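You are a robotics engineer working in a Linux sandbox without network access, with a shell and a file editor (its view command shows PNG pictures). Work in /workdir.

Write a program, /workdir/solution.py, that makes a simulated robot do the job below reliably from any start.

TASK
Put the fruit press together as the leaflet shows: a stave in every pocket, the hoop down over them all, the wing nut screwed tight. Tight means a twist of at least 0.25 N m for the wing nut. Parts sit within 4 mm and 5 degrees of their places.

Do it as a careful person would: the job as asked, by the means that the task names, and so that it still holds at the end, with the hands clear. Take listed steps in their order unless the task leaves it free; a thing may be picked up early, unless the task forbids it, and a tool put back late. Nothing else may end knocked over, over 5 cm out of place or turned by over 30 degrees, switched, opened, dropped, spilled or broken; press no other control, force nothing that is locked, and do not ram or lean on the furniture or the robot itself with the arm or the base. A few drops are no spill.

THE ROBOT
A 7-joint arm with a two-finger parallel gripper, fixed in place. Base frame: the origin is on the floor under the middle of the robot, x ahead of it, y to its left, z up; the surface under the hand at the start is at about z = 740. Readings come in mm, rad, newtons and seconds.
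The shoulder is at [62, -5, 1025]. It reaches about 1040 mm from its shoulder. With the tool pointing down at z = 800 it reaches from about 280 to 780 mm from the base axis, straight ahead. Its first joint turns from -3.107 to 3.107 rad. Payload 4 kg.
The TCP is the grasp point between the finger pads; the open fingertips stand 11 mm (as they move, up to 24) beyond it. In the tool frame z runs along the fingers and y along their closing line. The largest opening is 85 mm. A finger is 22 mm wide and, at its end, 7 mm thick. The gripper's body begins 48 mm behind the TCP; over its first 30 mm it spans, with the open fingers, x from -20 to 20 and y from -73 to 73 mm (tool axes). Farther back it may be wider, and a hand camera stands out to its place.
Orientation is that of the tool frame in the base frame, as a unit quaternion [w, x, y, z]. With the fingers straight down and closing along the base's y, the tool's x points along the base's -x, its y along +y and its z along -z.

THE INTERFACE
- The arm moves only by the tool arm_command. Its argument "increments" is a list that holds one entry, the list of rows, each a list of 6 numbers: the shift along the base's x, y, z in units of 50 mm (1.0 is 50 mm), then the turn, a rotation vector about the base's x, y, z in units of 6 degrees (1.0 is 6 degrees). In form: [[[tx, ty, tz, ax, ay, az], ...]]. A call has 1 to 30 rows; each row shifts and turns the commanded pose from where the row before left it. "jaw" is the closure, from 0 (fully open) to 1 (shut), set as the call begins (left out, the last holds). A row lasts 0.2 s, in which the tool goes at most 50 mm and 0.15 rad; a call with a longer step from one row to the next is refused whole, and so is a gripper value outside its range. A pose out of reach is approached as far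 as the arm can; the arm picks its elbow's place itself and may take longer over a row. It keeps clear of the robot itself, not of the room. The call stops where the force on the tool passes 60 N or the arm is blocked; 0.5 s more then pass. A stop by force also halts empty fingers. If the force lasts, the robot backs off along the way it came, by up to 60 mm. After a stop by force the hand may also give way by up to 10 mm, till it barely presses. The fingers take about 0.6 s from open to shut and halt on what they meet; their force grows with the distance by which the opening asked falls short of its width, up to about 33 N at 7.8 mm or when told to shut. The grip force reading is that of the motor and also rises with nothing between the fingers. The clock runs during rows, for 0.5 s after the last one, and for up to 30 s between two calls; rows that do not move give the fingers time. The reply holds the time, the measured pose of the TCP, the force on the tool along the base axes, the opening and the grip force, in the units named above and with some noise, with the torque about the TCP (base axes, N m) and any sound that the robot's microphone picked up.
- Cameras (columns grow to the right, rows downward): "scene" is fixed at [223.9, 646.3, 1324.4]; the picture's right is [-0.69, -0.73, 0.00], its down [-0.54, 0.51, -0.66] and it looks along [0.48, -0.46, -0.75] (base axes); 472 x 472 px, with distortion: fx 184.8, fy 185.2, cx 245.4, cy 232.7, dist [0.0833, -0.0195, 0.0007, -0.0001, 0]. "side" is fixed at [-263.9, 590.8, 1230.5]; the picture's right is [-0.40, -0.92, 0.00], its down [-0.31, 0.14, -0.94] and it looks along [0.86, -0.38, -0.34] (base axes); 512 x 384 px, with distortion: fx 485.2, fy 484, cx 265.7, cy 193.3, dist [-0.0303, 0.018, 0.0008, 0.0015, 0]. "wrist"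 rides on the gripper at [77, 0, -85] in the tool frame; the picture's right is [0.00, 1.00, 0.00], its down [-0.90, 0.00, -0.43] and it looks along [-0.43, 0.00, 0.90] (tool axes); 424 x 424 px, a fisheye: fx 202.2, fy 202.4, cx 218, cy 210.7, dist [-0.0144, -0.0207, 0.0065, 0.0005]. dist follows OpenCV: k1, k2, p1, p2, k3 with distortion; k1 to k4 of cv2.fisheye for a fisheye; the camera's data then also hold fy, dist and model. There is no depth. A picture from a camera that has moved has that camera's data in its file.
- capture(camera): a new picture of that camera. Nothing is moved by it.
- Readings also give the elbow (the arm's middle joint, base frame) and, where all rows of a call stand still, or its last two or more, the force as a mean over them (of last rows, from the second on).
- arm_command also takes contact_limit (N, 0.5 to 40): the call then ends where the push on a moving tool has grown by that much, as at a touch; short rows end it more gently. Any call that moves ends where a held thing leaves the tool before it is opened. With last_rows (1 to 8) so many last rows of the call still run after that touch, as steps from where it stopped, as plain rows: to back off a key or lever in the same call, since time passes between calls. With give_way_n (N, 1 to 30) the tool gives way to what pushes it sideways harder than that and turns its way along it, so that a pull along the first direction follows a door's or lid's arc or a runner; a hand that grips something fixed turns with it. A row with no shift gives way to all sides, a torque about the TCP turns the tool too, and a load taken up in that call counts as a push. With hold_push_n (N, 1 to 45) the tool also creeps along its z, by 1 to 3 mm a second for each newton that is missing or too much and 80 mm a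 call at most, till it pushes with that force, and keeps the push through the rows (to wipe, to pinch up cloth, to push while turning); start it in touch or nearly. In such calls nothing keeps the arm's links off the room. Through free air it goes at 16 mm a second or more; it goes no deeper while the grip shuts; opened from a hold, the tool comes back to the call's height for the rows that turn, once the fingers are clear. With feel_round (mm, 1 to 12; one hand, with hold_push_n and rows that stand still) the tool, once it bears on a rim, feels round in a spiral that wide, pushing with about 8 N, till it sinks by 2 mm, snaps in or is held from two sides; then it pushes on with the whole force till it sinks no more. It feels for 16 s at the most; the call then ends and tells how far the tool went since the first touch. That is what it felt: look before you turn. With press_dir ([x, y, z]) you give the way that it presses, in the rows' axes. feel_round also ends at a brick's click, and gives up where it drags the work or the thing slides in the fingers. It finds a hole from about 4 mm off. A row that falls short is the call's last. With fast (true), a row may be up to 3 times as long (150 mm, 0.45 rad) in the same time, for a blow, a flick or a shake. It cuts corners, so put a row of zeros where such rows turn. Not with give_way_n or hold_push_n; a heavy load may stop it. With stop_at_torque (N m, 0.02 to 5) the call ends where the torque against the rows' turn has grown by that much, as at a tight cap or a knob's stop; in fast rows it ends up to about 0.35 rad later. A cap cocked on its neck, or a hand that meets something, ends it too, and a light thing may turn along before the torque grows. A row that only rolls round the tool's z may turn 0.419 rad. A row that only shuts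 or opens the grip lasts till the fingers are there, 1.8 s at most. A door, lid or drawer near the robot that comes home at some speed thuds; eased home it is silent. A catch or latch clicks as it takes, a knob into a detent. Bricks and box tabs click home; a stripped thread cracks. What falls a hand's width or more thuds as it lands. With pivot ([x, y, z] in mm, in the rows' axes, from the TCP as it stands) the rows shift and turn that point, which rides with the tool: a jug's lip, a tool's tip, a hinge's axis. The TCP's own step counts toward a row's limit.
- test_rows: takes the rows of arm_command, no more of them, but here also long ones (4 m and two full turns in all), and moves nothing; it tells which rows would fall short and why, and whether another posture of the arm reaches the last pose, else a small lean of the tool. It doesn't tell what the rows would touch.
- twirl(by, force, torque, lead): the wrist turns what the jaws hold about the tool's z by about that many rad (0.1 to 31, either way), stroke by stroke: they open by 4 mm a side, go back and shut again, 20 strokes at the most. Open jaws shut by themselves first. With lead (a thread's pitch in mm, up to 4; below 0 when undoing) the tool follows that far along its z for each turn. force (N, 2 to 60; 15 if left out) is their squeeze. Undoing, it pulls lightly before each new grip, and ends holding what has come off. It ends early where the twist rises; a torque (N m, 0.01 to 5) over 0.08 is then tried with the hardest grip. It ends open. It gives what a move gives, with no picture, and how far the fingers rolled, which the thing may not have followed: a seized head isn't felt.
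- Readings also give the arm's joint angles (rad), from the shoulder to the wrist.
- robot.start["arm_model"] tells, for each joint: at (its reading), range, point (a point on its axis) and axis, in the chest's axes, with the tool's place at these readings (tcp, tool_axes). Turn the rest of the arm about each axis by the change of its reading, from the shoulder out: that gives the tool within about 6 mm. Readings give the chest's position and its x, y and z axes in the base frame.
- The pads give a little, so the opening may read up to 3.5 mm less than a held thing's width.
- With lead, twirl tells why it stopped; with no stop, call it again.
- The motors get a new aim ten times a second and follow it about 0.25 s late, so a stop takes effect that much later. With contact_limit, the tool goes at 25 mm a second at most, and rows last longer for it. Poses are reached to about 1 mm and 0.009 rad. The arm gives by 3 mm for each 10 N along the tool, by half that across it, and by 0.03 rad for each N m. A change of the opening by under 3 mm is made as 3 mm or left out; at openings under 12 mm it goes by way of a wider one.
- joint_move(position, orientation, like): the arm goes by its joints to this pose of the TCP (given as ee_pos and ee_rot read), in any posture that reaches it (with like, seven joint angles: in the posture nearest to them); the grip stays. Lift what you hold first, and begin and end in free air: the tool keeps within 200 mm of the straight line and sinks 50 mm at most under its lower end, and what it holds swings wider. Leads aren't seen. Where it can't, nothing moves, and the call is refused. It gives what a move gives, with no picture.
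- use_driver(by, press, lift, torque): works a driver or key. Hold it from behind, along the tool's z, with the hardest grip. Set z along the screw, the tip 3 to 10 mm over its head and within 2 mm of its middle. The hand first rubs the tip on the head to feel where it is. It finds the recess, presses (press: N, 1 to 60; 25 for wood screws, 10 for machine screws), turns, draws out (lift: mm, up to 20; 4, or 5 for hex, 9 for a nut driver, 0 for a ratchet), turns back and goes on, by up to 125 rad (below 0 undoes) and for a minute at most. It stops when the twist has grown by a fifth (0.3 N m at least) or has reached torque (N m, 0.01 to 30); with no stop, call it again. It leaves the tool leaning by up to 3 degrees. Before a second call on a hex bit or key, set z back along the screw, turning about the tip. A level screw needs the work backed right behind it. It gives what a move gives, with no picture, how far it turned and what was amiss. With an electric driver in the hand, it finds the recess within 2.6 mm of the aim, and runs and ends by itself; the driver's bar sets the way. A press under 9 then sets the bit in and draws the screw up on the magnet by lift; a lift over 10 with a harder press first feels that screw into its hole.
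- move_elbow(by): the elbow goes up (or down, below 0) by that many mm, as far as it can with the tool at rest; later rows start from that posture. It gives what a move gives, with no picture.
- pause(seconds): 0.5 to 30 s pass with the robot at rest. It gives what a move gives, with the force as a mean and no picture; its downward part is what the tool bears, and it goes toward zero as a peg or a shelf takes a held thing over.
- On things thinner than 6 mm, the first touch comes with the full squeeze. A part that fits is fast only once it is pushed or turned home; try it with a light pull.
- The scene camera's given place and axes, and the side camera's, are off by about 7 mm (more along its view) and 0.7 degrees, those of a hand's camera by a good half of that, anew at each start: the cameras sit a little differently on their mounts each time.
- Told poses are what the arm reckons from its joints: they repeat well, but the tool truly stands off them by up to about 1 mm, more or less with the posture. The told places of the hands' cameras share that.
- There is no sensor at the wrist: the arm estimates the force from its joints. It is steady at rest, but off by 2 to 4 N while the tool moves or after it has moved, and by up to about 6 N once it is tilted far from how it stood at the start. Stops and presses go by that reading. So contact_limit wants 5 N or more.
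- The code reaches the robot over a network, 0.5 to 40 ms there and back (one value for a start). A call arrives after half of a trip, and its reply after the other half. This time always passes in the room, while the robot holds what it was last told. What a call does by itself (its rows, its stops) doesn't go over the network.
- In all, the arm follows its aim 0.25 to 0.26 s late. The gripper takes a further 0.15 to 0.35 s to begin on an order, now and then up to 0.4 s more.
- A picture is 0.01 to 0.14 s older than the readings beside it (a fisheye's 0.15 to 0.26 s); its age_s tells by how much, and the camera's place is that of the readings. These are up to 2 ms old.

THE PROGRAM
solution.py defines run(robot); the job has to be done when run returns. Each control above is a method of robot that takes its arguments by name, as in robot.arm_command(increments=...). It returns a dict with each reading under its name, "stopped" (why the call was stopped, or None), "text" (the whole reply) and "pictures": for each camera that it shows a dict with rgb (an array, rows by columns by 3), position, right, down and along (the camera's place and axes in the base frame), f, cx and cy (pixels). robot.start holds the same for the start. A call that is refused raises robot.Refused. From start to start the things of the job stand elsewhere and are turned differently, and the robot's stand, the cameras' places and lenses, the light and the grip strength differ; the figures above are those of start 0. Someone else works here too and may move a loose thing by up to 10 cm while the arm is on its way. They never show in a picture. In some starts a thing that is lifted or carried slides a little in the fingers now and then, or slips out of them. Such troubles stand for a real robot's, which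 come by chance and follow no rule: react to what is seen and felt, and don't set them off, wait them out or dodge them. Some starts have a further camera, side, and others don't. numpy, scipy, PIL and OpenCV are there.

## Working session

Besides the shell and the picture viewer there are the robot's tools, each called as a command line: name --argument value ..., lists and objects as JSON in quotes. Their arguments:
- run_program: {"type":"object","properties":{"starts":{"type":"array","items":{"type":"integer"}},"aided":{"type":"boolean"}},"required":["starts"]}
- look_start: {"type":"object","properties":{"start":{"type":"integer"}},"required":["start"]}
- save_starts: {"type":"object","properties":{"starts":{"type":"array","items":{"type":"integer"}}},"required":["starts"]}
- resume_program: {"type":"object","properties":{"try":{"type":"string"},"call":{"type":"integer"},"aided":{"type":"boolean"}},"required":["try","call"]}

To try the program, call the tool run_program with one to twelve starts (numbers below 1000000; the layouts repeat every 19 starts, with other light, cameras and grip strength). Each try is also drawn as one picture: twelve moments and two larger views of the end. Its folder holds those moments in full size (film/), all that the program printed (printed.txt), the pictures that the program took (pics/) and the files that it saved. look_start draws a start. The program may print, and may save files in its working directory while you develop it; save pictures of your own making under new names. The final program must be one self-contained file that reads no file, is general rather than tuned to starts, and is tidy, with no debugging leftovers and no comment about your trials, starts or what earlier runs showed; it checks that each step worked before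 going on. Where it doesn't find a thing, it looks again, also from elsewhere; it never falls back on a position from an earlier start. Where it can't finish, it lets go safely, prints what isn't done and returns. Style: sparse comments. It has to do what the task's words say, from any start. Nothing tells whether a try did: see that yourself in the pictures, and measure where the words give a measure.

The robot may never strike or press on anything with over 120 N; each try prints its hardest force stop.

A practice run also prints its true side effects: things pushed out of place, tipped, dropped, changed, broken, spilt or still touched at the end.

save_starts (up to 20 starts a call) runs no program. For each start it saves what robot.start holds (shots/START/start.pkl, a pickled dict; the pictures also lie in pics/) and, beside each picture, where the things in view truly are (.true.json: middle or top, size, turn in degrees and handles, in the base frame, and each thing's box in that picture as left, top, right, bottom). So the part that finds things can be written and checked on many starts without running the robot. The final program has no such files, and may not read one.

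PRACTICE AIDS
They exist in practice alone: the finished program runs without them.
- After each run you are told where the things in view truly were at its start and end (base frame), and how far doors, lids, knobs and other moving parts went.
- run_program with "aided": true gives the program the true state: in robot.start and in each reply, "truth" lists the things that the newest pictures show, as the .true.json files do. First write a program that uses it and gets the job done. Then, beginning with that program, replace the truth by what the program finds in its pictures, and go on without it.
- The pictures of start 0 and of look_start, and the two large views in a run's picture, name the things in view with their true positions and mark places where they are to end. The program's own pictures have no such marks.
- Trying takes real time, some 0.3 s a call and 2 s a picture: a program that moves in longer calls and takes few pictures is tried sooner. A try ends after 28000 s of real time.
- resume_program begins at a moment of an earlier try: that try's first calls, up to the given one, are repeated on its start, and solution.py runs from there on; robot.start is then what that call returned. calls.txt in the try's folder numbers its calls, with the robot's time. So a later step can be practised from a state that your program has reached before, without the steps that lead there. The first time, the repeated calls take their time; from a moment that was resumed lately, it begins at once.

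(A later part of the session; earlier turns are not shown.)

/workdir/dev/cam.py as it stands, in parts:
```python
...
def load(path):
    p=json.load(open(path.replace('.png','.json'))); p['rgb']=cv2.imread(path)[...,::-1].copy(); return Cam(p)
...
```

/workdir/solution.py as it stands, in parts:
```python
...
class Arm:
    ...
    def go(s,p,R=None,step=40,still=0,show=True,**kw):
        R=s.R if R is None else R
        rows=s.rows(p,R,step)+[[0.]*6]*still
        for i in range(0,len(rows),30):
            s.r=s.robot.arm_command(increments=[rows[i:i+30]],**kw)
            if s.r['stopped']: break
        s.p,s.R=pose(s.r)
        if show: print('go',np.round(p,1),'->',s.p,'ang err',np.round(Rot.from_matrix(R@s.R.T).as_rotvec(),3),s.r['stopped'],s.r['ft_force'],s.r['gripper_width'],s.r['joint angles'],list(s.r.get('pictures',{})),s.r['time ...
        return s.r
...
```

View /workdir/v/t.png

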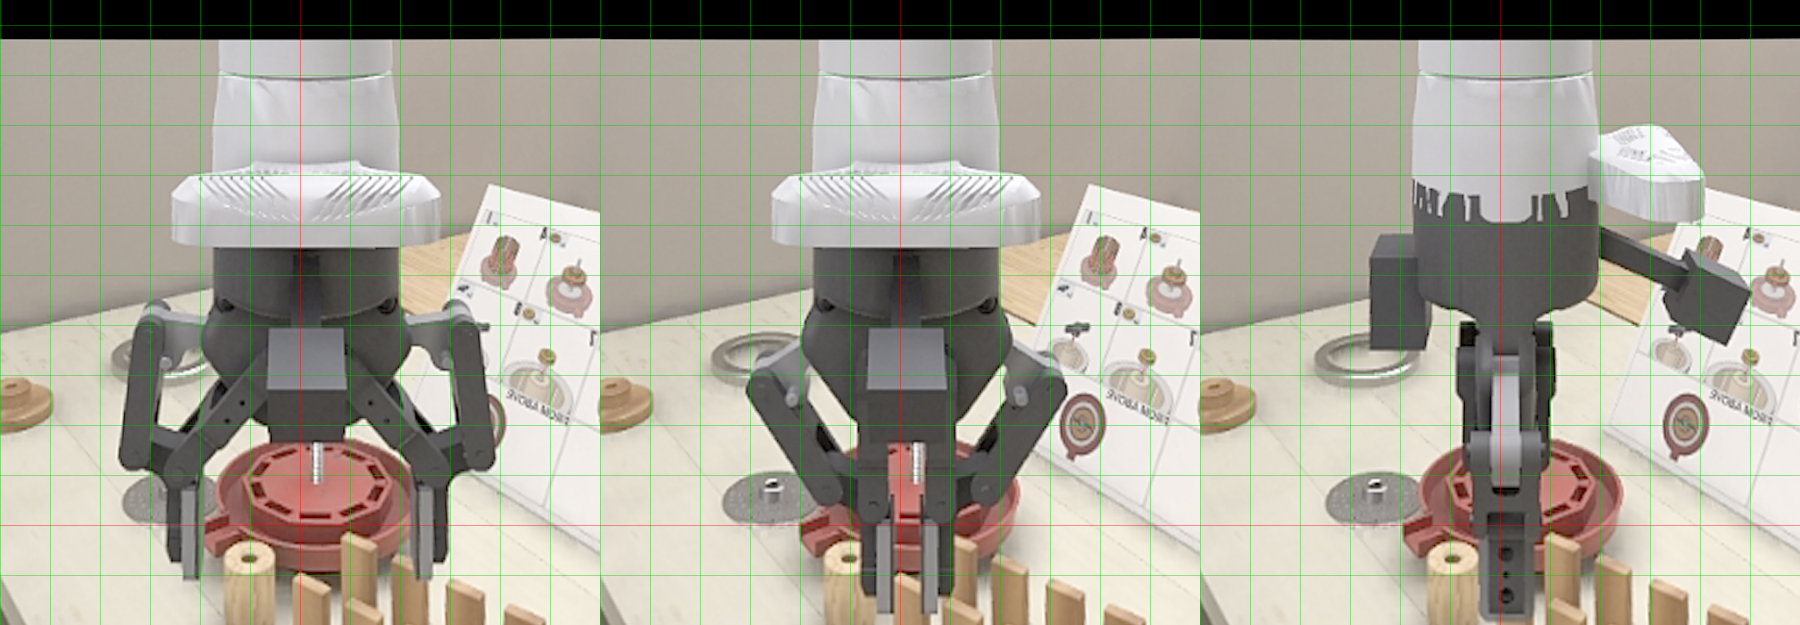

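```bash
cd /workdir; mkdir -p src; cat > src/a_basics.py <<'E'
"""Assembles the fruit press: strainer, press plate, staves, hoop, spacer, washer, wing nut."""
import itertools
from dataclasses import dataclass

import cv2
import numpy as np
from numpy import cos, pi, radians, sin
from numpy.linalg import norm
from scipy.ndimage import gaussian_filter1d, map_coordinates
from scipy.optimize import least_squares
from scipy.spatial.transform import Rotation

# Lengths in mm, angles in rad, all in the base frame unless named otherwise.
UP = np.array([0., 0., 1.])
TABLE = 740.
PLATFORM = TABLE + 53
ROD_TOP = TABLE + 205
POCKET_R, POCKET_HALF = 58., (5.65, 14.1)
STAVE = np.array([27., 10., 105.])


class Trouble(Exception):
    """A step did not work out."""


def turn(vector):
    return Rotation.from_rotvec(vector).as_matrix()


def turn_vector(matrix):
    return Rotation.from_matrix(matrix).as_rotvec()


def rot_z(angle):
    return np.array([[cos(angle), -sin(angle), 0], [sin(angle), cos(angle), 0], [0, 0, 1.]])


def rot_y(angle):
    return np.array([[cos(angle), 0, sin(angle)], [0, 1., 0], [-sin(angle), 0, cos(angle)]])


def unit(vector):
    return vector / (norm(vector, axis=-1, keepdims=True) + 1e-12)


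def level(angle):
    return np.stack([cos(angle), sin(angle), 0 * np.asarray(angle, float)], -1)


def bearing(vector):
    return np.arctan2(vector[1], vector[0])


def wrap(angle, period=2 * pi):
    return (angle + period / 2) % period - period / 2


def at_height(point, z):
    return np.array([point[0], point[1], z], float)


@dataclass
class Pose:
    p: np.ndarray
    R: np.ndarray

    def __call__(self, points):
        return np.asarray(points, float) @ self.R.T + self.p

    def __mul__(self, other):
        return Pose(self(other.p), self.R @ other.R)

    def inverse(self):
        return Pose(-self.R.T @ self.p, self.R.T)

    def shifted(self, by):
        return Pose(self.p + by, self.R)

    def turned(self, vector, about):
        R = turn(vector)
        return Pose(about + R @ (self.p - about), R @ self.R)

    def nudged(self, step):
        """Moved in its own axes; the turn is scaled so that 1 is 1 mm at 100 mm."""
        return self * Pose(np.asarray(step[:3], float), turn(np.asarray(step[3:6]) / 100))

    @property
    def yaw(self):
        return bearing(self.R[:, 0])

    @property
    def tilt(self):
        return np.arccos(np.clip(self.R[2, 2], -1, 1))


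def upright(point, yaw=0.):
    return Pose(np.array(point, float), rot_z(yaw))


def hand_axes(heading, lean=0.):
    """Fingers down, camera looking along the heading; a positive lean lowers the camera."""
    return rot_z(heading) @ rot_y(pi - lean)


E
cat > src/b_arm.py <<'E'
class Arm:
    """Motion, with a simple shoulder-elbow-wrist model for choosing postures."""

    def __init__(self, robot):
        self.robot = robot
        model = robot.start["arm_model"]
        joints = np.array(model["point"])
        self.limits = np.array(model["range"])
        self.shoulder = np.array(robot.start["chest position"]) + [*joints[0][:2], joints[1][2]]
        self.upper = norm(joints[3] - joints[1])
        self.fore = norm(joints[5] - joints[3])
        self.hand = norm(model["tcp"] - joints[5])
        self.note(robot.start)
        self.aim = self.pose

    def note(self, reply):
        w, x, y, z = reply["ee_rot"]
        self.reply = reply
        self.pose = Pose(np.array(reply["ee_pos"], float), Rotation.from_quat([x, y, z, w]).as_matrix())
        self.joints = np.array(reply["joint angles"])
        self.width = reply["gripper_width"]
        self.force = np.array(reply["ft_force"], float)
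        self.stopped = reply["stopped"]

    def forward(self, q):
        R = rot_z(q[0]) @ rot_y(q[1])
        elbow = self.shoulder + self.upper * R[:, 2]
        R = R @ rot_z(-q[2]) @ rot_y(q[3])
        wrist = elbow + self.fore * R[:, 2]
        R = R @ rot_z(-q[4]) @ rot_y(q[5]) @ rot_z(pi - q[6])
        return Pose(wrist + self.hand * R[:, 2], R)

    def stretch(self, pose):
        """How far the wrist is from the end of its reach."""
        return self.upper + self.fore - norm(pose.p - self.hand * pose.R[:, 2] - self.shoulder)

    def posture(self, pose, swivel, flip):
        line = pose.p - self.hand * pose.R[:, 2] - self.shoulder
        span = norm(line)
        along = (self.upper ** 2 - self.fore ** 2 + span ** 2) / (2 * span)
        if abs(along) >= self.upper:
            return None
        line = line / span
        out = turn(swivel * line) @ unit(UP - line[2] * line)
        upper = along * line + np.sqrt(self.upper ** 2 - along ** 2) * out
        q = [bearing(upper), np.arccos(upper[2] / self.upper)]
        R = rot_z(q[0]) @ rot_y(q[1])
        fore = R.T @ unit(span * line - upper)
        q += [-bearing(fore), np.arccos(fore[2])]
        W = (R @ rot_z(-q[2]) @ rot_y(q[3])).T @ pose.R
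        q += [-bearing(flip * W[:, 2]), flip * np.arccos(np.clip(W[2, 2], -1, 1)),
              wrap(pi - np.arctan2(flip * W[2, 1], -flip * W[2, 0]))]
        return np.array(q)

    def best_posture(self, poses):
        """(cost, joints at the first pose) for a posture that can pass through all the poses."""
        best = (np.inf, None)
        for swivel, flip in itertools.product((0, .3, -.3, .6, -.6), (1, -1)):
            floor = 1.5 * abs(swivel) + (flip < 0)
            if floor >= best[0]:
                continue
            qs = [self.posture(pose, swivel, flip) for pose in poses]
            if any(q is None for q in qs):
                continue
            qs = np.array(qs)
            room = np.minimum(qs - self.limits[:, 0], self.limits[:, 1] - qs).min(0)
            bend = abs(qs[:, 5]).min()
            if room.min() < .07 or bend < .2 or abs(np.diff(qs, axis=0)).max(initial=0) > 1.5:
                continue
            tight = np.maximum(0, np.array([.3, .3, .3, .4, .6, .2, .6]) - room).sum()
            cost = floor + 4 * tight + 3 * max(0, .5 - bend) + .2 * abs(qs[:, 4]).max()
            if cost < best[0]:
                best = (cost, qs[0])
        return best

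    def within_reach(self, pose, about=None, spare=12.):
        """The pose, tipped toward the robot about a point by as little as the reach asks."""
        about = pose.p if about is None else about
        axis = unit(np.cross(about - self.shoulder, UP))
        for angle in np.arange(0, 1.3, .01):
            tipped = pose.turned(angle * axis, about)
            if self.stretch(tipped) >= spare:
                return tipped
        return pose

    def command(self, rows, **options):
        """Runs rows of (shift, turn vector); False if the arm stopped early."""
        for first in range(0, len(rows), 30):
            part = np.array(rows[first:first + 30], float)
            scaled = part / np.repeat([50, radians(6)], 3)
            self.note(self.robot.arm_command(increments=[scaled.tolist()], **options))
            for row in part:
                self.aim = Pose(self.aim.p + row[:3], turn(row[3:]) @ self.aim.R)
            astray = norm(self.aim.p - self.pose.p) > 6 or norm(turn_vector(self.aim.R @ self.pose.R.T)) > .06
            if self.stopped or astray:
                self.aim = self.pose
                return False
        return True

    def follow(self, poses, step=30., spin=.1, rest=2, **options):
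        rows, last = [], self.aim
        for pose in poses:
            shift, twist = pose.p - last.p, turn_vector(pose.R @ last.R.T)
            count = int(max(1, np.ceil(norm(shift) / step), np.ceil(norm(twist) / spin)))
            rows += [np.r_[shift, twist] / count] * count
            last = pose
        return self.command(rows + [np.zeros(6)] * rest, **options)

    def go(self, pose, **options):
        return self.follow([pose], **options)

    def jaws(self, width):
        self.command([np.zeros(6)] * 2, jaw=float(np.clip(1 - width / 85, 0, 1)))

    def swing(self, pose, joints):
        x, y, z, w = Rotation.from_matrix(pose.R).as_quat().tolist()
        try:
            self.note(self.robot.joint_move(position=pose.p.tolist(), orientation=[w, x, y, z],
                                            like=joints.tolist()))
        except self.robot.Refused:
            return False
        arrived = not self.stopped and norm(self.pose.p - pose.p) < 6
        self.aim = pose if arrived else self.pose
        return arrived


E
cat > src/c_view.py <<'E'
class View:
    """A picture with its camera; `mount` corrects the told place of the hand camera."""

    def __init__(self, picture, tool=None, mount=np.zeros(6)):
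        u, _, vt = np.linalg.svd(np.array([picture["right"], picture["down"], picture["along"]], float).T)
        self.told = Pose(np.array(picture["position"], float), u @ vt)
        self.pose = self.told.nudged(mount)
        self.tool = tool
        self.rgb = np.asarray(picture["rgb"], np.float32)
        self.focal = np.array([picture["f"], picture.get("fy", picture["f"])])
        self.centre = np.array([picture["cx"], picture["cy"]])
        self.dist = np.array(picture.get("dist", np.zeros(5)), float)
        self.fisheye = picture.get("model") == "fisheye"

    def project(self, points):
        x, y, z = np.moveaxis((points - self.pose.p) @ self.pose.R, -1, 0)
        if self.fisheye:
            r = np.hypot(x, y) + 1e-9
            t = np.arctan2(r, z)
            bent = np.minimum(t, 1.3) ** 2
            gain = t * np.polyval([*self.dist[3::-1], 1], bent) / r
            return np.stack([x * gain, y * gain], -1) * self.focal + self.centre
        k1, k2, p1, p2, k3 = self.dist
        x, y = x / np.maximum(z, 1), y / np.maximum(z, 1)
        r2 = np.minimum(x * x + y * y, 3.5)
        gain = np.polyval([k3, k2, k1, 1], r2)
        return np.stack([x * gain + 2 * p1 * x * y + p2 * (r2 + 2 * x * x),
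                         y * gain + 2 * p2 * x * y + p1 * (r2 + 2 * y * y)], -1) * self.focal + self.centre

    def inside(self, pixels):
        rows, columns = self.rgb.shape[:2]
        ok = (pixels > 2).all(-1) & (pixels < [columns - 3, rows - 3]).all(-1)
        return ok & (norm(pixels - self.centre, axis=-1) < columns / 2 - 10) if self.fisheye else ok

    def sample(self, points):
        """Colours at a 2-D array of points, and which of them the picture holds."""
        pixels = self.project(points).astype(np.float32)
        return cv2.remap(self.rgb, pixels[..., 0], pixels[..., 1], cv2.INTER_LINEAR), self.inside(pixels)


def ground_grid(centre, half, cell, z):
    """Points of a square on a level plane; rows run along y and columns along x."""
    steps = np.arange(-round(half / cell), round(half / cell) + 1) * float(cell)
    x, y = np.meshgrid(steps + centre[0], steps + centre[1])
    return np.stack([x, y, np.full_like(x, z)], -1)


def peak(score):
    return np.unravel_index(np.argmax(score), score.shape)


E
cat > src/d_base.py <<'E'
def redness(rgb):
    r, g, b = np.moveaxis(rgb + 8, -1, 0)
    return (r > 1.45 * g) & (b > .8 * g)


def spot_base(views):
    """Rough place of the red tray, and how well it showed."""
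    points = ground_grid((550, 0), 800, 4, PLATFORM - 8)
    r = norm(ground_grid((0, 0), 140, 4, 0), axis=-1)
    disc, around = r < 92, (r > 112) & (r < 140)
    kernel = disc / disc.sum() - .5 * around / around.sum()
    score = 0
    for view in views:
        rgb, seen = view.sample(points)
        score = score + cv2.filter2D((redness(rgb) & seen).astype(np.float32), -1, kernel)
    return points[peak(score)], score.max() / len(views)


def spot_pockets(view, near):
    """Pose of the ring of pockets in one picture (x through a pocket), and the match."""
    points = ground_grid(near, 115, 1, PLATFORM)
    red = np.log(view.sample(points)[0][..., 0] + 10)
    detail = np.clip(red - cv2.GaussianBlur(red, (0, 0), 6), -.6, .3)
    local = ground_grid((0, 0), 72, 1, 0)
    r, angle = norm(local, axis=-1), np.arctan2(local[..., 1], local[..., 0])
    best = (-1, None)
    for yaw in np.arange(0, pi / 5, pi / 90):
        off = wrap(angle - yaw, pi / 5)
        pocket = (abs(r * cos(off) - POCKET_R) < POCKET_HALF[0]) & (abs(r * sin(off)) < POCKET_HALF[1])
        pattern = cv2.GaussianBlur(pocket.astype(np.float32), (0, 0), 1.5)
        score = cv2.matchTemplate(detail, cv2.GaussianBlur(pattern, (0, 0), 6) - pattern, cv2.TM_CCOEFF_NORMED)
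        if score.max() > best[0]:
            best = (score.max(), upright(points[72:, 72:][peak(score)], yaw))
    return best[1], best[0]


E
cat > dev/record.py <<'E'


# ---- development only
import pickle as _pickle, time as _time
class _Rec:
    def __init__(s, robot):
        s._r = robot; s.start = robot.start; s.Refused = robot.Refused; s.log = [('start', {}, robot.start)]; s.n = 0
    def __getattr__(s, name):
        f = getattr(s._r, name)
        def call(**kw):
            s.n += 1
            r = f(**kw); s.log.append((name, kw, r)); return r
        return call
_run = run
def run(robot):
    rec = _Rec(robot); t = _time.time(); c = _time.process_time()
    try:
        _run(rec)
    finally:
        _pickle.dump(rec.log, open('log.pkl', 'wb')); print('real %.0f s cpu %.0f s' % (_time.time() - t, _time.process_time() - c))
E
cat > dev/collect.py <<'E'
def run(robot):
    arm=Arm(robot)
    base,s=spot_base([View(p) for p in robot.start['pictures'].values()])
    az=bearing(base-arm.shoulder); print('base',base,s)
    cam=View(robot.start['pictures']['wrist']); M=arm.pose.inverse()*cam.told
    def look(eye,heading,lean):
        R=hand_axes(heading,lean); pose=arm.within_reach(Pose(eye-R@M.p,R))
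        c,q=arm.best_posture([pose])
        if q is None: print('no posture',np.degrees([heading-az,lean])); return
        q0=arm.joints; low=min(arm.forward(q0+(q-q0)*t).p[2] for t in np.linspace(0,1,15))
        ok=arm.swing(pose,q); arm.command([np.zeros(6)])
        print(ok,np.degrees([heading-az,lean]).round(),pose.p.round(),round(c,2),round(low),(arm.joints-q).round(2),(arm.pose.p-pose.p).round(1),arm.reply['time'])
        robot.capture(camera='wrist')
    u,v=level(az),level(az+pi/2); D=radians
    def at(a,b,z): return at_height(base+a*u+b*v,z)
    look(at(-100,0,1230),az+pi,D(-30))
    look(at(-130,280,1200),az+pi+D(25),D(-30))
    look(at(-60,-280,1200),az+pi-D(25),D(-35))
    look(at(-60,0,1110),az+pi,D(-30))
    look(at(-60,90,1100),az-D(90),D(0))
    look(at(-60,-90,1100),az+D(90),D(0))
    look(at(-150,-70,1050),az+D(25),D(10))
    look(at(-130,80,1000),az-D(35),D(35))
    look(at(0,70,1120),az+D(120),D(-22))
    look(at(0,-70,1120),az-D(120),D(-22))
E
cat > build.sh <<'E'
#!/bin/bash
# usage: build.sh [extra dev files]
cd /workdir; cat src/[a-z]_*.py "$@" > solution.py; cat src/[a-z]_*.py > dev/sol.py; python3 -m py_compile solution.py
E
chmod +x build.sh; ./build.sh dev/collect.py dev/record.py
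cd dev; python3 - <<'E'
from sol import *
import pickle
class R: pass
for i in (0,2,7):
    r=R(); r.start=pickle.load(open(f'../shots/{i}/start.pkl','rb')); a=Arm(r)
    f=a.forward(a.joints); print(f.p-a.pose.p,turn_vector(f.R@a.pose.R.T),a.joints)
    for sw,fl in ((0,1),(.3,1),(.3,-1)):
        q=a.posture(a.pose,sw,fl); f=a.forward(q); print(q.round(2),(f.p-a.pose.p).round(2),turn_vector(f.R@a.pose.R.T).round(3))
    b,s=spot_base([View(p) for p in r.start['pictures'].values()]); print(b,s,spot_pockets(View(r.start['pictures']['wrist']),b))
E
```

```text
[ 4.34184208  1.1450181  -2.06036517] [ 9.95969677e-05  6.96826139e-04 -7.12354869e-05] [ 0.311  0.454 -0.377  1.211  0.162  1.506  2.478]
[ 0.54  0.42 -0.    1.22  0.    1.49  2.61] [ 0.  0. -0.] [-0.  0.  0.]
[ 0.21  0.46 -0.56  1.22  0.24  1.52  2.41] [ 0.  0. -0.] [-0.  0.  0.]
[ 0.21  0.46 -0.56  1.22 -2.9  -1.52 -0.73] [ 0.  0. -0.] [-0.  0. -0.]
[638. 236. 785.] 0.8242472 (Pose(p=array([630., 237., 793.]), R=array([[ 0.88294759, -0.46947156,  0.        ],
       [ 0.46947156,  0.88294759,  0.        ],
       [ 0.        ,  0.        ,  1.        ]])), np.float32(0.6981378))
[ 0.66120289  0.59004396 -0.72788942] [-0.00046292  0.00120897 -0.00269886] [ 1.635  0.152 -0.028  1.491  0.003  1.499  1.478]
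[ 1.66  0.15 -0.    1.49  0.    1.5   1.48] [-0.  0. -0.] [ 0.  0. -0.]
[ 0.87  0.24 -1.02  1.49  0.21  1.52  1.25] [ 0.  0. -0.] [ 0.  0. -0.]
[ 0.87  0.24 -1.02  1.49 -2.94 -1.52 -1.89] [ 0.  0. -0.] [0. 0. 0.]
[486. 312. 785.] 0.8880379 (Pose(p=array([487., 307., 793.]), R=array([[ 0.88294759, -0.46947156,  0.        ],
       [ 0.46947156,  0.88294759,  0.        ],
       [ 0.        ,  0.        ,  1.        ]])), np.float32(0.6552289))
[10.3081521   0.97866964 -2.74321819] [ 0.00080433 -0.00143561 -0.00025729] [-0.241  0.328 -0.899  1.41   0.257  1.524  2.498]
[0.39 0.22 0.   1.43 0.   1.49 2.75] [ 0.  0. -0.] [-0.  0.  0.]
[-0.22  0.29 -0.85  1.43  0.22  1.52  2.52] [ 0.  0. -0.] [ 0. -0. -0.]
[-0.22  0.29 -0.85  1.43 -2.92 -1.52 -0.62] [ 0.  0. -0.] [ 0. -0. -0.]
[530. 348. 785.] 0.85292476 (Pose(p=array([530., 347., 793.]), R=array([[ 0.88294759, -0.46947156,  0.        ],
       [ 0.46947156,  0.88294759,  0.        ],
       [ 0.        ,  0.        ,  1.        ]])), np.float32(0.7265941))
```

run_program --starts '[0,5,8,9,10,14]' --aided true

```text
start 0: the program ran to its end; ended at 73 s after 30 calls; force stops 0; side effects: none; picture: runs/004_start0/film.png
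truly, at the start (base frame, mm): oak stave middle [274.0, 397.0, 800.0], turned -37.0 degrees; oak stave middle [309.0, 370.0, 800.0], turned -37.0 degrees; oak stave middle [344.0, 344.0, 800.0], turned -37.0 degrees; oak stave middle [379.0, 318.0, 800.0], turned -37.0 degrees; oak stave middle [415.0, 291.0, 800.0], turned -37.0 degrees; oak stave middle [309.0, 445.0, 800.0], turned -37.0 degrees; oak stave middle [345.0, 418.0, 800.0], turned -37.0 degrees; oak stave middle [380.0, 392.0, 800.0], turned -37.0 degrees; oak stave middle [415.0, 366.0, 800.0], turned -37.0 degrees; oak stave middle [450.0, 339.0, 800.0], turned -37.0 degrees; strainer disc middle [464.0, 144.0, 748.0], turned 41.0 degrees; press plate middle [756.0, 0.0, 757.0], turned -144.0 degrees; spacer block middle [887.0, 217.0, 768.0], turned -61.0 degrees; thrust washer middle [575.0, 11.0, 745.0], turned 153.0 degrees; top hoop middle [979.0, 59.0, 748.0], turned -15.0 degrees; wing nut middle [675.0, 127.0, 753.0], turned -147.0 degrees
truly, at the end (base frame, mm): oak stave middle [274.0, 397.0, 800.0], turned -37.0 degrees; oak stave middle [309.0, 370.0, 800.0], turned -37.0 degrees; oak stave middle [344.0, 344.0, 800.0], turned -37.0 degrees; oak stave middle [379.0, 318.0, 800.0], turned -37.0 degrees; oak stave middle [415.0, 291.0, 800.0], turned -37.0 degrees; oak stave middle [309.0, 445.0, 800.0], turned -37.0 degrees; oak stave middle [345.0, 418.0, 800.0], turned -37.0 degrees; oak stave middle [380.0, 392.0, 800.0], turned -37.0 degrees; oak stave middle [415.0, 366.0, 800.0], turned -37.0 degrees; oak stave middle [450.0, 339.0, 800.0], turned -37.0 degrees; strainer disc middle [464.0, 144.0, 748.0], turned 41.0 degrees; press plate middle [756.0, 0.0, 757.0], turned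 -144.0 degrees; spacer block middle [887.0, 217.0, 768.0], turned -61.0 degrees; thrust washer middle [575.0, 11.0, 745.0], turned 153.0 degrees; top hoop middle [979.0, 59.0, 748.0], turned -15.0 degrees; wing nut middle [675.0, 127.0, 753.0], turned -147.0 degrees
base [638. 236. 785.] 0.8242472
True [180. -30.] [ 523.  190. 1118.] 0.0 1073 [ 0.   -0.    0.01  0.   -0.   -0.    0.01] [-0.2  0.1  0.1] 8.7
True [205. -30.] [ 395.  429. 1088.] 0.02 1088 [-0.06  0.   -0.07 -0.    0.02  0.   -0.01] [-0.2 -0.3  0.4] 11.7
True [155. -35.] [ 675.  -45. 1086.] 0.01 1086 [ 0.01 -0.    0.02 -0.   -0.01  0.    0.01] [ 0.3  0.2 -0. ] 15.7
True [180. -30.] [560. 205. 998.] 0.0 998 [-0.02  0.   -0.02 -0.    0.   -0.    0.  ] [0.2 0.5 0.4] 18.4
True [-90.   0.] [ 577.  226. 1015.] 0.0 997 [-0.02  0.   -0.04 -0.    0.02 -0.   -0.02] [0.  0.6 0. ] 24.2
True [90.  0.] [ 588.  201. 1015.] 0.0 1015 [ 0.02 -0.    0.04  0.   -0.02 -0.    0.02] [ 0.2  0.2 -0.2] 34.5
True [25. 10.] [587. 180. 979.] 0.43 979 [ 0.01 -0.    0.02  0.   -0.02  0.    0.02] [ 0.1 -0.3  0. ] 38.9
True [-35.  35.] [596. 236. 974.] 0.15 963 [-0.02 -0.   -0.03 -0.    0.02  0.01 -0.01] [-0.4  0.1  0.5] 52.8
True [120. -22.] [ 581.  325. 1012.] 0.08 975 [ 0.01 -0.    0.02  0.01 -0.01 -0.01  0.01] [ 0.  -0.1 -0.4] 63.5
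True [-120.  -22.] [ 659.  133. 1012.] 0.08 990 [-0.    0.   -0.01 -0.    0.01  0.   -0.01] [-0.1  0.2 -0.3] 73.4
real 45 s cpu 0 s

start 5: the program ran to its end; ended at 79 s after 30 calls; force stops 0; side effects: none; picture: runs/004_start5/film.png
truly, at the start (base frame, mm): oak stave middle [305.0, 604.0, 800.0], turned -79.0 degrees; oak stave middle [313.0, 561.0, 800.0], turned -79.0 degrees; oak stave middle [322.0, 517.0, 800.0], turned -79.0 degrees; oak stave middle [330.0, 474.0, 800.0], turned -79.0 degrees; oak stave middle [339.0, 431.0, 800.0], turned -79.0 degrees; oak stave middle [364.0, 615.0, 800.0], turned -79.0 degrees; oak stave middle [372.0, 572.0, 800.0], turned -79.0 degrees; oak stave middle [381.0, 529.0, 800.0], turned -79.0 degrees; oak stave middle [389.0, 486.0, 800.0], turned -79.0 degrees; oak stave middle [397.0, 442.0, 800.0], turned -79.0 degrees; strainer disc middle [427.0, 155.0, 748.0], turned 145.0 degrees; press plate middle [675.0, -26.0, 757.0], turned 106.0 degrees; spacer block middle [647.0, 187.0, 768.0], turned -97.0 degrees; thrust washer middle [350.0, 214.0, 745.0], turned 73.0 degrees; top hoop middle [826.0, 124.0, 748.0], turned 71.0 degrees; wing nut middle [280.0, 291.0, 753.0], turned 148.0 degrees
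truly, at the end (base frame, mm): oak stave middle [305.0, 604.0, 800.0], turned -79.0 degrees; oak stave middle [313.0, 561.0, 800.0], turned -79.0 degrees; oak stave middle [322.0, 517.0, 800.0], turned -79.0 degrees; oak stave middle [330.0, 474.0, 800.0], turned -79.0 degrees; oak stave middle [339.0, 431.0, 800.0], turned -79.0 degrees; oak stave middle [364.0, 615.0, 800.0], turned -79.0 degrees; oak stave middle [372.0, 572.0, 800.0], turned -79.0 degrees; oak stave middle [381.0, 529.0, 800.0], turned -79.0 degrees; oak stave middle [389.0, 486.0, 800.0], turned -79.0 degrees; oak stave middle [397.0, 442.0, 800.0], turned -79.0 degrees; strainer disc middle [427.0, 155.0, 748.0], turned 145.0 degrees; press plate middle [675.0, -26.0, 757.0], turned 106.0 degrees; spacer block middle [647.0, 187.0, 768.0], turned -97.0 degrees; thrust washer middle [350.0, 214.0, 745.0], turned 73.0 degrees; top hoop middle [826.0, 124.0, 748.0], turned 71.0 degrees; wing nut middle [280.0, 291.0, 753.0], turned 148.0 degrees
base [526. 268. 785.] 0.9246318
True [180. -30.] [ 419.  205. 1118.] 0.52 1072 [ 0.12 -0.01  0.16 -0.02 -0.01 -0.01  0.06] [-0.5  0.4 -0. ] 9.1
True [205. -30.] [ 261.  426. 1088.] 0.04 1059 [-0.11  0.   -0.11 -0.    0.01 -0.   -0.  ] [ 0.1  0.1 -0.2] 17.2
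True [155. -35.] [ 600.   -7. 1086.] 0.03 1085 [ 0.03  0.    0.04 -0.   -0.02  0.01  0.02] [ 0.2 -0.   0.4] 21.6
True [180. -30.] [454. 225. 998.] 0.16 998 [-0.07  0.   -0.07 -0.    0.03  0.   -0.02] [-0.3 -0.2 -0.2] 24.5
True [-90.   0.] [ 468.  250. 1015.] 0.0 997 [-0.04 -0.   -0.05  0.    0.02 -0.   -0.02] [ 0.   0.1 -0.1] 30.3
True [90.  0.] [ 480.  226. 1015.] 0.0 1015 [ 0.01 -0.    0.02  0.   -0.01 -0.01  0.01] [-0.   0.  -0.3] 40.6
True [25. 10.] [482. 207. 980.] 0.29 980 [ 0.04 -0.    0.05  0.   -0.02  0.    0.02] [-0.5 -0.1 -0.1] 44.8
True [-35.  35.] [485. 263. 974.] 0.17 963 [-0.02  0.   -0.02  0.    0.02 -0.   -0.01] [ 0.4 -0.2 -0.2] 58.1
True [120. -22.] [ 457.  348. 1012.] 0.08 974 [ 0.01  0.    0.01 -0.   -0.01  0.    0.01] [ 0.   0.4 -0.1] 68.7
True [-120.  -22.] [ 562.  168. 1012.] 0.08 990 [-0.03 -0.   -0.04  0.01  0.02 -0.01 -0.02] [-0.8  0.2 -0.1] 79.3
real 46 s cpu 0 s

start 8: the program ran to its end; ended at 78 s after 30 calls; force stops 0; side effects: none; picture: runs/004_start8/film.png
truly, at the start (base frame, mm): oak stave middle [497.0, 266.0, 800.0], turned -106.0 degrees; oak stave middle [485.0, 224.0, 800.0], turned -106.0 degrees; oak stave middle [473.0, 181.0, 800.0], turned -106.0 degrees; oak stave middle [462.0, 139.0, 800.0], turned -106.0 degrees; oak stave middle [450.0, 96.0, 800.0], turned -106.0 degrees; oak stave middle [555.0, 250.0, 800.0], turned -106.0 degrees; oak stave middle [543.0, 207.0, 800.0], turned -106.0 degrees; oak stave middle [531.0, 165.0, 800.0], turned -106.0 degrees; oak stave middle [519.0, 123.0, 800.0], turned -106.0 degrees; oak stave middle [507.0, 80.0, 800.0], turned -106.0 degrees; strainer disc middle [507.0, -118.0, 748.0], turned 80.0 degrees; press plate middle [454.0, -281.0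, 757.0], turned 136.0 degrees; spacer block middle [704.0, -91.0, 768.0], turned -170.0 degrees; thrust washer middle [453.0, 7.0, 745.0], turned -123.0 degrees; top hoop middle [751.0, -259.0, 748.0], turned 148.0 degrees; wing nut middle [566.0, 461.0, 753.0], turned -108.0 degrees
truly, at the end (base frame, mm): oak stave middle [497.0, 266.0, 800.0], turned -106.0 degrees; oak stave middle [485.0, 224.0, 800.0], turned -106.0 degrees; oak stave middle [473.0, 181.0, 800.0], turned -106.0 degrees; oak stave middle [462.0, 139.0, 800.0], turned -106.0 degrees; oak stave middle [450.0, 96.0, 800.0], turned -106.0 degrees; oak stave middle [555.0, 250.0, 800.0], turned -106.0 degrees; oak stave middle [543.0, 207.0, 800.0], turned -106.0 degrees; oak stave middle [531.0, 165.0, 800.0], turned -106.0 degrees; oak stave middle [519.0, 123.0, 800.0], turned -106.0 degrees; oak stave middle [507.0, 80.0, 800.0], turned -106.0 degrees; strainer disc middle [507.0, -118.0, 748.0], turned 80.0 degrees; press plate middle [454.0, -281.0, 757.0], turned 136.0 degrees; spacer block middle [704.0, -91.0, 768.0], turned -170.0 degrees; thrust washer middle [453.0, 7.0, 745.0], turned -123.0 degrees; top hoop middle [751.0, -259.0, 748.0], turned 148.0 degrees; wing nut middle [566.0, 461.0, 753.0], turned -108.0 degrees
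base [618.  20. 785.] 0.56741285
True [180. -30.] [ 495.   15. 1120.] 0.52 1086 [ 0.12 -0.02  0.18 -0.03 -0.03 -0.02  0.07] [0.6 0.2 0.4] 8.4
True [205. -30.] [ 457.  284. 1090.] 0.03 1072 [-0.07  0.   -0.06 -0.   -0.    0.    0.01] [ 0.2 -0.3  0.3] 15.7
True [155. -35.] [ 555. -257. 1088.] 0.02 1088 [ 0.03 -0.    0.05  0.   -0.03  0.    0.02] [ 0.1 -0.2 -0.1] 20.1
True [180. -30.] [ 535.   16. 1000.] 0.12 1000 [-0.02 -0.   -0.02  0.    0.01 -0.   -0.  ] [-0.1  0.3  0.1] 22.9
True [-90.   0.] [ 558.   32. 1016.] 0.0 999 [-0.01  0.   -0.01 -0.    0.01  0.   -0.01] [ 0.3 -0.2  0.2] 28.8
True [90.  0.] [ 558.    3. 1016.] 0.0 1016 [ 0.01  0.    0.02  0.   -0.01 -0.    0.01] [-0.2 -0.2 -0.3] 39.1
True [25. 10.] [550. -14. 981.] 0.32 981 [ 0.02  0.    0.04 -0.   -0.01  0.01  0.01] [-0.   0.1  0.1] 43.3
True [-35.  35.] [578.  36. 975.] 0.16 964 [ 0.01 -0.    0.02 -0.   -0.01 -0.    0.  ] [0.1 0.1 0.5] 56.7
True [120. -22.] [ 594.  122. 1014.] 0.08 976 [ 0.02  0.    0.03 -0.   -0.02 -0.    0.02] [ 0.5  0.2 -0.3] 67.3
True [-120.  -22.] [ 603.  -84. 1014.] 0.08 992 [-0.03  0.   -0.04  0.    0.02 -0.01 -0.01] [-0.2  0.  -0.1] 77.6
real 46 s cpu 0 s

start 9: the program ran to its end; ended at 74 s after 30 calls; force stops 0; side effects: none; picture: runs/004_start9/film.png
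truly, at the start (base frame, mm): oak stave middle [678.0, 224.0, 800.0], turned -104.0 degrees; oak stave middle [667.0, 181.0, 800.0], turned -104.0 degrees; oak stave middle [656.0, 138.0, 800.0], turned -104.0 degrees; oak stave middle [645.0, 96.0, 800.0], turned -104.0 degrees; oak stave middle [634.0, 53.0, 800.0], turned -104.0 degrees; oak stave middle [736.0, 209.0, 800.0], turned -104.0 degrees; oak stave middle [725.0, 166.0, 800.0], turned -104.0 degrees; oak stave middle [714.0, 124.0, 800.0], turned -104.0 degrees; oak stave middle [703.0, 81.0, 800.0], turned -104.0 degrees; oak stave middle [693.0, 38.0, 800.0], turned -104.0 degrees; strainer disc middle [522.0, -325.0, 748.0], turned -10.0 degrees; press plate middle [631.0, -559.0, 757.0], turned -146.0 degrees; spacer block middle [574.0, -95.0, 768.0], turned 40.0 degrees; thrust washer middle [656.0, -294.0, 745.0], turned -177.0 degrees; top hoop middle [809.0, -463.0, 748.0], turned 95.0 degrees; wing nut middle [478.0, -164.0, 753.0], turned -101.0 degrees
truly, at the end (base frame, mm): oak stave middle [678.0, 224.0, 800.0], turned -104.0 degrees; oak stave middle [667.0, 181.0, 800.0], turned -104.0 degrees; oak stave middle [656.0, 138.0, 800.0], turned -104.0 degrees; oak stave middle [645.0, 96.0, 800.0], turned -104.0 degrees; oak stave middle [634.0, 53.0, 800.0], turned -104.0 degrees; oak stave middle [736.0, 209.0, 800.0], turned -104.0 degrees; oak stave middle [725.0, 166.0, 800.0], turned -104.0 degrees; oak stave middle [714.0, 124.0, 800.0], turned -104.0 degrees; oak stave middle [703.0, 81.0, 800.0], turned -104.0 degrees; oak stave middle [693.0, 38.0, 800.0], turned -104.0 degrees; strainer disc middle [522.0, -325.0, 748.0], turned -10.0 degrees; press plate middle [631.0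, -559.0, 757.0], turned -146.0 degrees; spacer block middle [574.0, -95.0, 768.0], turned 40.0 degrees; thrust washer middle [656.0, -294.0, 745.0], turned -177.0 degrees; top hoop middle [809.0, -463.0, 748.0], turned 95.0 degrees; wing nut middle [478.0, -164.0, 753.0], turned -101.0 degrees
base [ 666. -176.  785.] 0.85109323
True [180. -30.] [ 548. -142. 1118.] 0.0 1082 [ 0.06 -0.    0.07  0.01 -0.01 -0.    0.01] [0.1 0.2 0.2] 9.4
True [205. -30.] [ 597.  125. 1088.] 0.01 1088 [-0.01  0.   -0.01 -0.    0.01  0.   -0.  ] [ 0.5 -0.2  0.1] 12.2
True [155. -35.] [ 520. -420. 1087.] 0.01 1087 [ 0.    0.    0.01 -0.01 -0.01  0.01  0.02] [ 0.4 -0.3  0.1] 16.3
True [180. -30.] [ 586. -153.  998.] 0.0 998 [ 0.    0.    0.01  0.   -0.   -0.    0.  ] [ 0.2  0.1 -0.1] 19.1
True [-90.   0.] [ 613. -146. 1015.] 0.0 997 [-0.01  0.   -0.02 -0.    0.01 -0.   -0.  ] [ 0.2 -0.1 -0.3] 25.0
True [90.  0.] [ 604. -173. 1015.] 0.0 1015 [ 0.02 -0.    0.04  0.   -0.02 -0.    0.02] [0.5 0.1 0. ] 35.3
True [25. 10.] [ 591. -187.  979.] 0.44 979 [ 0.02 -0.    0.05  0.   -0.03 -0.    0.02] [-0.3 -0.1  0.5] 39.7
True [-35.  35.] [ 633. -149.  974.] 0.15 964 [-0.03  0.   -0.04 -0.    0.02  0.01 -0.02] [-0.4 -0.1  0.1] 53.6
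True [120. -22.] [ 676.  -72. 1013.] 0.08 973 [ 0.01  0.    0.03 -0.   -0.02 -0.    0.01] [ 0.1 -0.2 -0.4] 64.3
True [-120.  -22.] [ 619. -270. 1013.] 0.08 991 [-0.01  0.   -0.02 -0.    0.01  0.   -0.01] [-0.2 -0.2  0.2] 74.2
real 44 s cpu 0 s

start 10: the program ran to its end; ended at 69 s after 30 calls; force stops 0; side effects: none; picture: runs/004_start10/film.png
truly, at the start (base frame, mm): oak stave middle [286.0, 580.0, 800.0], turned -60.0 degrees; oak stave middle [308.0, 542.0, 800.0], turned -60.0 degrees; oak stave middle [330.0, 504.0, 800.0], turned -60.0 degrees; oak stave middle [353.0, 466.0, 800.0], turned -60.0 degrees; oak stave middle [375.0, 428.0, 800.0], turned -60.0 degrees; oak stave middle [338.0, 610.0, 800.0], turned -60.0 degrees; oak stave middle [360.0, 572.0, 800.0], turned -60.0 degrees; oak stave middle [382.0, 534.0, 800.0], turned -60.0 degrees; oak stave middle [404.0, 496.0, 800.0], turned -60.0 degrees; oak stave middle [427.0, 458.0, 800.0], turned -60.0 degrees; strainer disc middle [640.0, 206.0, 748.0], turned 54.0 degrees; press plate middle [800.0, 45.0, 757.0], turned -113.0 degrees; spacer block middle [461.0, 309.0, 768.0], turned 148.0 degrees; thrust washer middle [539.0, 435.0, 745.0], turned 46.0 degrees; top hoop middle [922.0, 211.0, 748.0], turned -163.0 degrees; wing nut middle [481.0, 603.0, 753.0], turned 33.0 degrees
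truly, at the end (base frame, mm): oak stave middle [286.0, 580.0, 800.0], turned -60.0 degrees; oak stave middle [308.0, 542.0, 800.0], turned -60.0 degrees; oak stave middle [330.0, 504.0, 800.0], turned -60.0 degrees; oak stave middle [353.0, 466.0, 800.0], turned -60.0 degrees; oak stave middle [375.0, 428.0, 800.0], turned -60.0 degrees; oak stave middle [338.0, 610.0, 800.0], turned -60.0 degrees; oak stave middle [360.0, 572.0, 800.0], turned -60.0 degrees; oak stave middle [382.0, 534.0, 800.0], turned -60.0 degrees; oak stave middle [404.0, 496.0, 800.0], turned -60.0 degrees; oak stave middle [427.0, 458.0, 800.0], turned -60.0 degrees; strainer disc middle [640.0, 206.0, 748.0], turned 54.0 degrees; press plate middle [800.0, 45.0, 757.0], turned -113.0 degrees; spacer block middle [461.0, 309.0, 768.0], turned 148.0 degrees; thrust washer middle [539.0, 435.0, 745.0], turned 46.0 degrees; top hoop middle [922.0, 211.0, 748.0], turned -163.0 degrees; wing nut middle [481.0, 603.0, 753.0], turned 33.0 degrees
base [598. 348. 785.] 0.8916445
True [180. -30.] [ 495.  281. 1118.] 0.0 1071 [ 0.03  0.    0.03 -0.   -0.01  0.    0.02] [0.4 0.  0.2] 5.6
True [205. -30.] [ 325.  493. 1088.] 0.01 1088 [-0.02  0.   -0.02 -0.    0.01  0.   -0.01] [-0.3  0.1 -0. ] 8.4
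True [155. -35.] [ 686.   78. 1087.] 0.0 1087 [ 0.01 -0.    0.01  0.   -0.01 -0.    0.01] [-0.  -0.2 -0.1] 12.2
True [180. -30.] [528. 302. 998.] 0.0 998 [-0.02  0.   -0.02  0.    0.02  0.   -0.02] [-0.1 -0.3  0.1] 14.8
True [-90.   0.] [ 540.  327. 1015.] 0.0 997 [-0.02  0.   -0.04 -0.    0.02  0.   -0.01] [-0.1  0.5  0.1] 20.6
True [90.  0.] [ 555.  303. 1015.] 0.0 1014 [ 0.01 -0.    0.03  0.   -0.02 -0.    0.01] [0.1 0.2 0.1] 30.8
True [25. 10.] [557. 284. 979.] 0.46 979 [ 0.01 -0.    0.03 -0.   -0.02  0.    0.02] [-0.1  0.  -0.3] 35.2
True [-35.  35.] [556. 341. 974.] 0.14 963 [-0.03  0.   -0.04 -0.    0.03  0.01 -0.02] [ 0.1 -0.1 -0.2] 49.0
True [120. -22.] [ 525.  424. 1013.] 0.08 974 [ 0.01  0.    0.03 -0.   -0.02 -0.    0.01] [-0.2 -0.1 -0.4] 59.7
True [-120.  -22.] [ 638.  251. 1013.] 0.08 990 [-0.02  0.   -0.03 -0.    0.03 -0.   -0.01] [-0.2 -0.1  0.3] 69.4
real 42 s cpu 0 s

start 14: the program ran to its end; ended at 80 s after 30 calls; force stops 0; side effects: none; picture: runs/004_start14/film.png
truly, at the start (base frame, mm): oak stave middle [212.0, 635.0, 800.0], turned -36.0 degrees; oak stave middle [248.0, 609.0, 800.0], turned -36.0 degrees; oak stave middle [283.0, 583.0, 800.0], turned -36.0 degrees; oak stave middle [319.0, 557.0, 800.0], turned -36.0 degrees; oak stave middle [354.0, 531.0, 800.0], turned -36.0 degrees; oak stave middle [248.0, 683.0, 800.0], turned -36.0 degrees; oak stave middle [283.0, 657.0, 800.0], turned -36.0 degrees; oak stave middle [319.0, 631.0, 800.0], turned -36.0 degrees; oak stave middle [354.0, 605.0, 800.0], turned -36.0 degrees; oak stave middle [390.0, 579.0, 800.0], turned -36.0 degrees; strainer disc middle [437.0, 107.0, 748.0], turned -36.0 degrees; press plate middle [373.0, 256.0, 757.0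], turned 168.0 degrees; spacer block middle [697.0, 181.0, 768.0], turned -123.0 degrees; thrust washer middle [567.0, 173.0, 745.0], turned -144.0 degrees; top hoop middle [557.0, -22.0, 748.0], turned -175.0 degrees; wing nut middle [248.0, 366.0, 753.0], turned -27.0 degrees
truly, at the end (base frame, mm): oak stave middle [212.0, 635.0, 800.0], turned -36.0 degrees; oak stave middle [248.0, 609.0, 800.0], turned -36.0 degrees; oak stave middle [283.0, 583.0, 800.0], turned -36.0 degrees; oak stave middle [319.0, 557.0, 800.0], turned -36.0 degrees; oak stave middle [354.0, 531.0, 800.0], turned -36.0 degrees; oak stave middle [248.0, 683.0, 800.0], turned -36.0 degrees; oak stave middle [283.0, 657.0, 800.0], turned -36.0 degrees; oak stave middle [319.0, 631.0, 800.0], turned -36.0 degrees; oak stave middle [354.0, 605.0, 800.0], turned -36.0 degrees; oak stave middle [390.0, 579.0, 800.0], turned -36.0 degrees; strainer disc middle [437.0, 107.0, 748.0], turned -36.0 degrees; press plate middle [373.0, 256.0, 757.0], turned 168.0 degrees; spacer block middle [697.0, 181.0, 768.0], turned -123.0 degrees; thrust washer middle [567.0, 173.0, 745.0], turned -144.0 degrees; top hoop middle [557.0, -22.0, 748.0], turned -175.0 degrees; wing nut middle [248.0, 366.0, 753.0], turned -27.0 degrees
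base [426. 380. 785.] 0.8999651
True [180. -30.] [ 339.  291. 1118.] 0.52 1092 [ 0.11 -0.01  0.16 -0.02 -0.   -0.02  0.05] [ 0.4  0.4 -0.5] 9.7
True [205. -30.] [ 125.  458. 1088.] 0.04 1054 [-0.33  0.01 -0.34 -0.01  0.02  0.   -0.01] [-0.3  0.5 -0.3] 17.9
True [155. -35.] [ 573.  138. 1086.] 0.03 1084 [ 0.04 -0.    0.05  0.   -0.02  0.    0.02] [-0.2 -0.2 -0.3] 21.9
True [180. -30.] [367. 320. 998.] 0.17 998 [-0.04  0.   -0.03  0.   -0.01 -0.    0.01] [-0.3 -0.   0.1] 24.8
True [-90.   0.] [ 374.  345. 1015.] 0.0 997 [-0.04  0.   -0.05 -0.    0.03  0.   -0.02] [-0.1  0.1  0. ] 30.7
True [90.  0.] [ 395.  328. 1015.] 0.0 1015 [ 0.   -0.    0.01  0.   -0.   -0.01  0.01] [-0.   0.   0.1] 41.0
True [25. 10.] [403. 309. 980.] 0.26 980 [ 0.03 -0.    0.05 -0.   -0.02  0.    0.02] [ 0.3 -0.5  0. ] 45.2
True [-35.  35.] [388. 362. 974.] 0.17 963 [-0.01  0.   -0.01 -0.01 -0.    0.    0.01] [-0.1 -0.2 -0.1] 58.4
True [120. -22.] [ 338.  439. 1012.] 0.08 974 [ 0.01  0.    0.02 -0.   -0.01  0.    0.01] [ 0.   0.1 -0.3] 69.0
True [-120.  -22.] [ 486.  293. 1012.] 0.08 990 [-0.02  0.   -0.03 -0.    0.01  0.   -0.01] [-0.4  0.   0.2] 79.7
real 47 s cpu 0 s
```

```bash
cd /workdir/dev; cat > util.py <<'E'
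from sol import *
import pickle,json,glob
np.set_printoptions(suppress=True,precision=2,linewidth=170)
def pose_of(r):
    w,x,y,z=r['ee_rot']; return Pose(np.array(r['ee_pos'],float),Rotation.from_quat([x,y,z,w]).as_matrix())
def log(run): return pickle.load(open(glob.glob(f'/workdir/runs/{run}/log.pkl')[0],'rb'))
def shots(run,cam='wrist'):
    "list of (call index, picture, tool pose, width)"
    out=[];last=None
    for i,(n,kw,r) in enumerate(log(run)):
        if 'ee_pos' in r: last=r
        if cam in r.get('pictures',{}): out.append((i,r['pictures'][cam],pose_of(last),last['gripper_width']))
    return out
def truth(start):
    th={}
    for c in ['scene','wrist','side']:
        for t in json.load(open(f'/workdir/shots/{start%19}/pics/000_{c}.true.json'))['things']: th[(t['name'],tuple(t['centre']))]=t
    return list(th.values())
def save(name,rgb,k=1):
    rgb=np.clip(rgb,0,255).astype(np.uint8)
    if k!=1: rgb=cv2.resize(rgb,None,fx=k,fy=k,interpolation=cv2.INTER_CUBIC if k>1 else cv2.INTER_AREA)
    cv2.imwrite(f'/workdir/v/{name}.png',np.ascontiguousarray(rgb[...,::-1]) if rgb.ndim==3 else rgb)
def tile(ims,n):
    h=max(i.shape[0] for i in ims); w=max(i.shape[1] for i in ims)
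    ims=[np.pad(i,((0,h-i.shape[0]),(0,w-i.shape[1]),(0,0))) for i in ims]; ims+=[ims[0]*0]*(-len(ims)%n)
    return np.vstack([np.hstack(ims[i:i+n]) for i in range(0,len(ims),n)])
E
python3 - <<'E'
from util import *
for s in (0,5,8):
    S=shots(f'004_start{s}')
    M=[t.inverse()*View(p).told for i,p,t,w in S]
    print(s,np.mean([m.p for m in M],0),np.std([m.p for m in M],0),np.mean([turn_vector(m.R) for m in M],0)*100,np.std([turn_vector(m.R) for m in M],0)*100, S[0][1]['cx'],S[0][1]['cy'],S[0][1]['f'],S[0][1]['dist'])
print(log('004_start0')[3][2].keys())
save('t',tile([p['rgb'] for i,p,t,w in shots('004_start14')[1:]]+[p['rgb'] for i,p,t,w in shots('004_start8')[1:3]],4))
E
```

```text
0 [ 77.1   -0.16 -85.1 ] [0.69 0.47 0.2 ] [-34.96 -34.82 154.37] [0.19 0.22 0.06] 218.0 210.7 202.2 [-0.01 -0.02  0.01  0.  ]
5 [ 76.86   0.06 -85.06] [0.42 0.55 0.21] [-34.89 -34.9  154.16] [0.22 0.18 0.07] 218.0 210.7 202.2 [-0.01 -0.02  0.01  0.  ]
8 [ 76.34   0.2  -83.73] [0.71 0.62 0.22] [-34.93 -34.88 154.15] [0.14 0.13 0.1 ] 218.0 210.7 202.2 [-0.01 -0.02  0.01  0.  ]
dict_keys(['stopped', 'text', 'taken', 'truth', 'pictures'])
```

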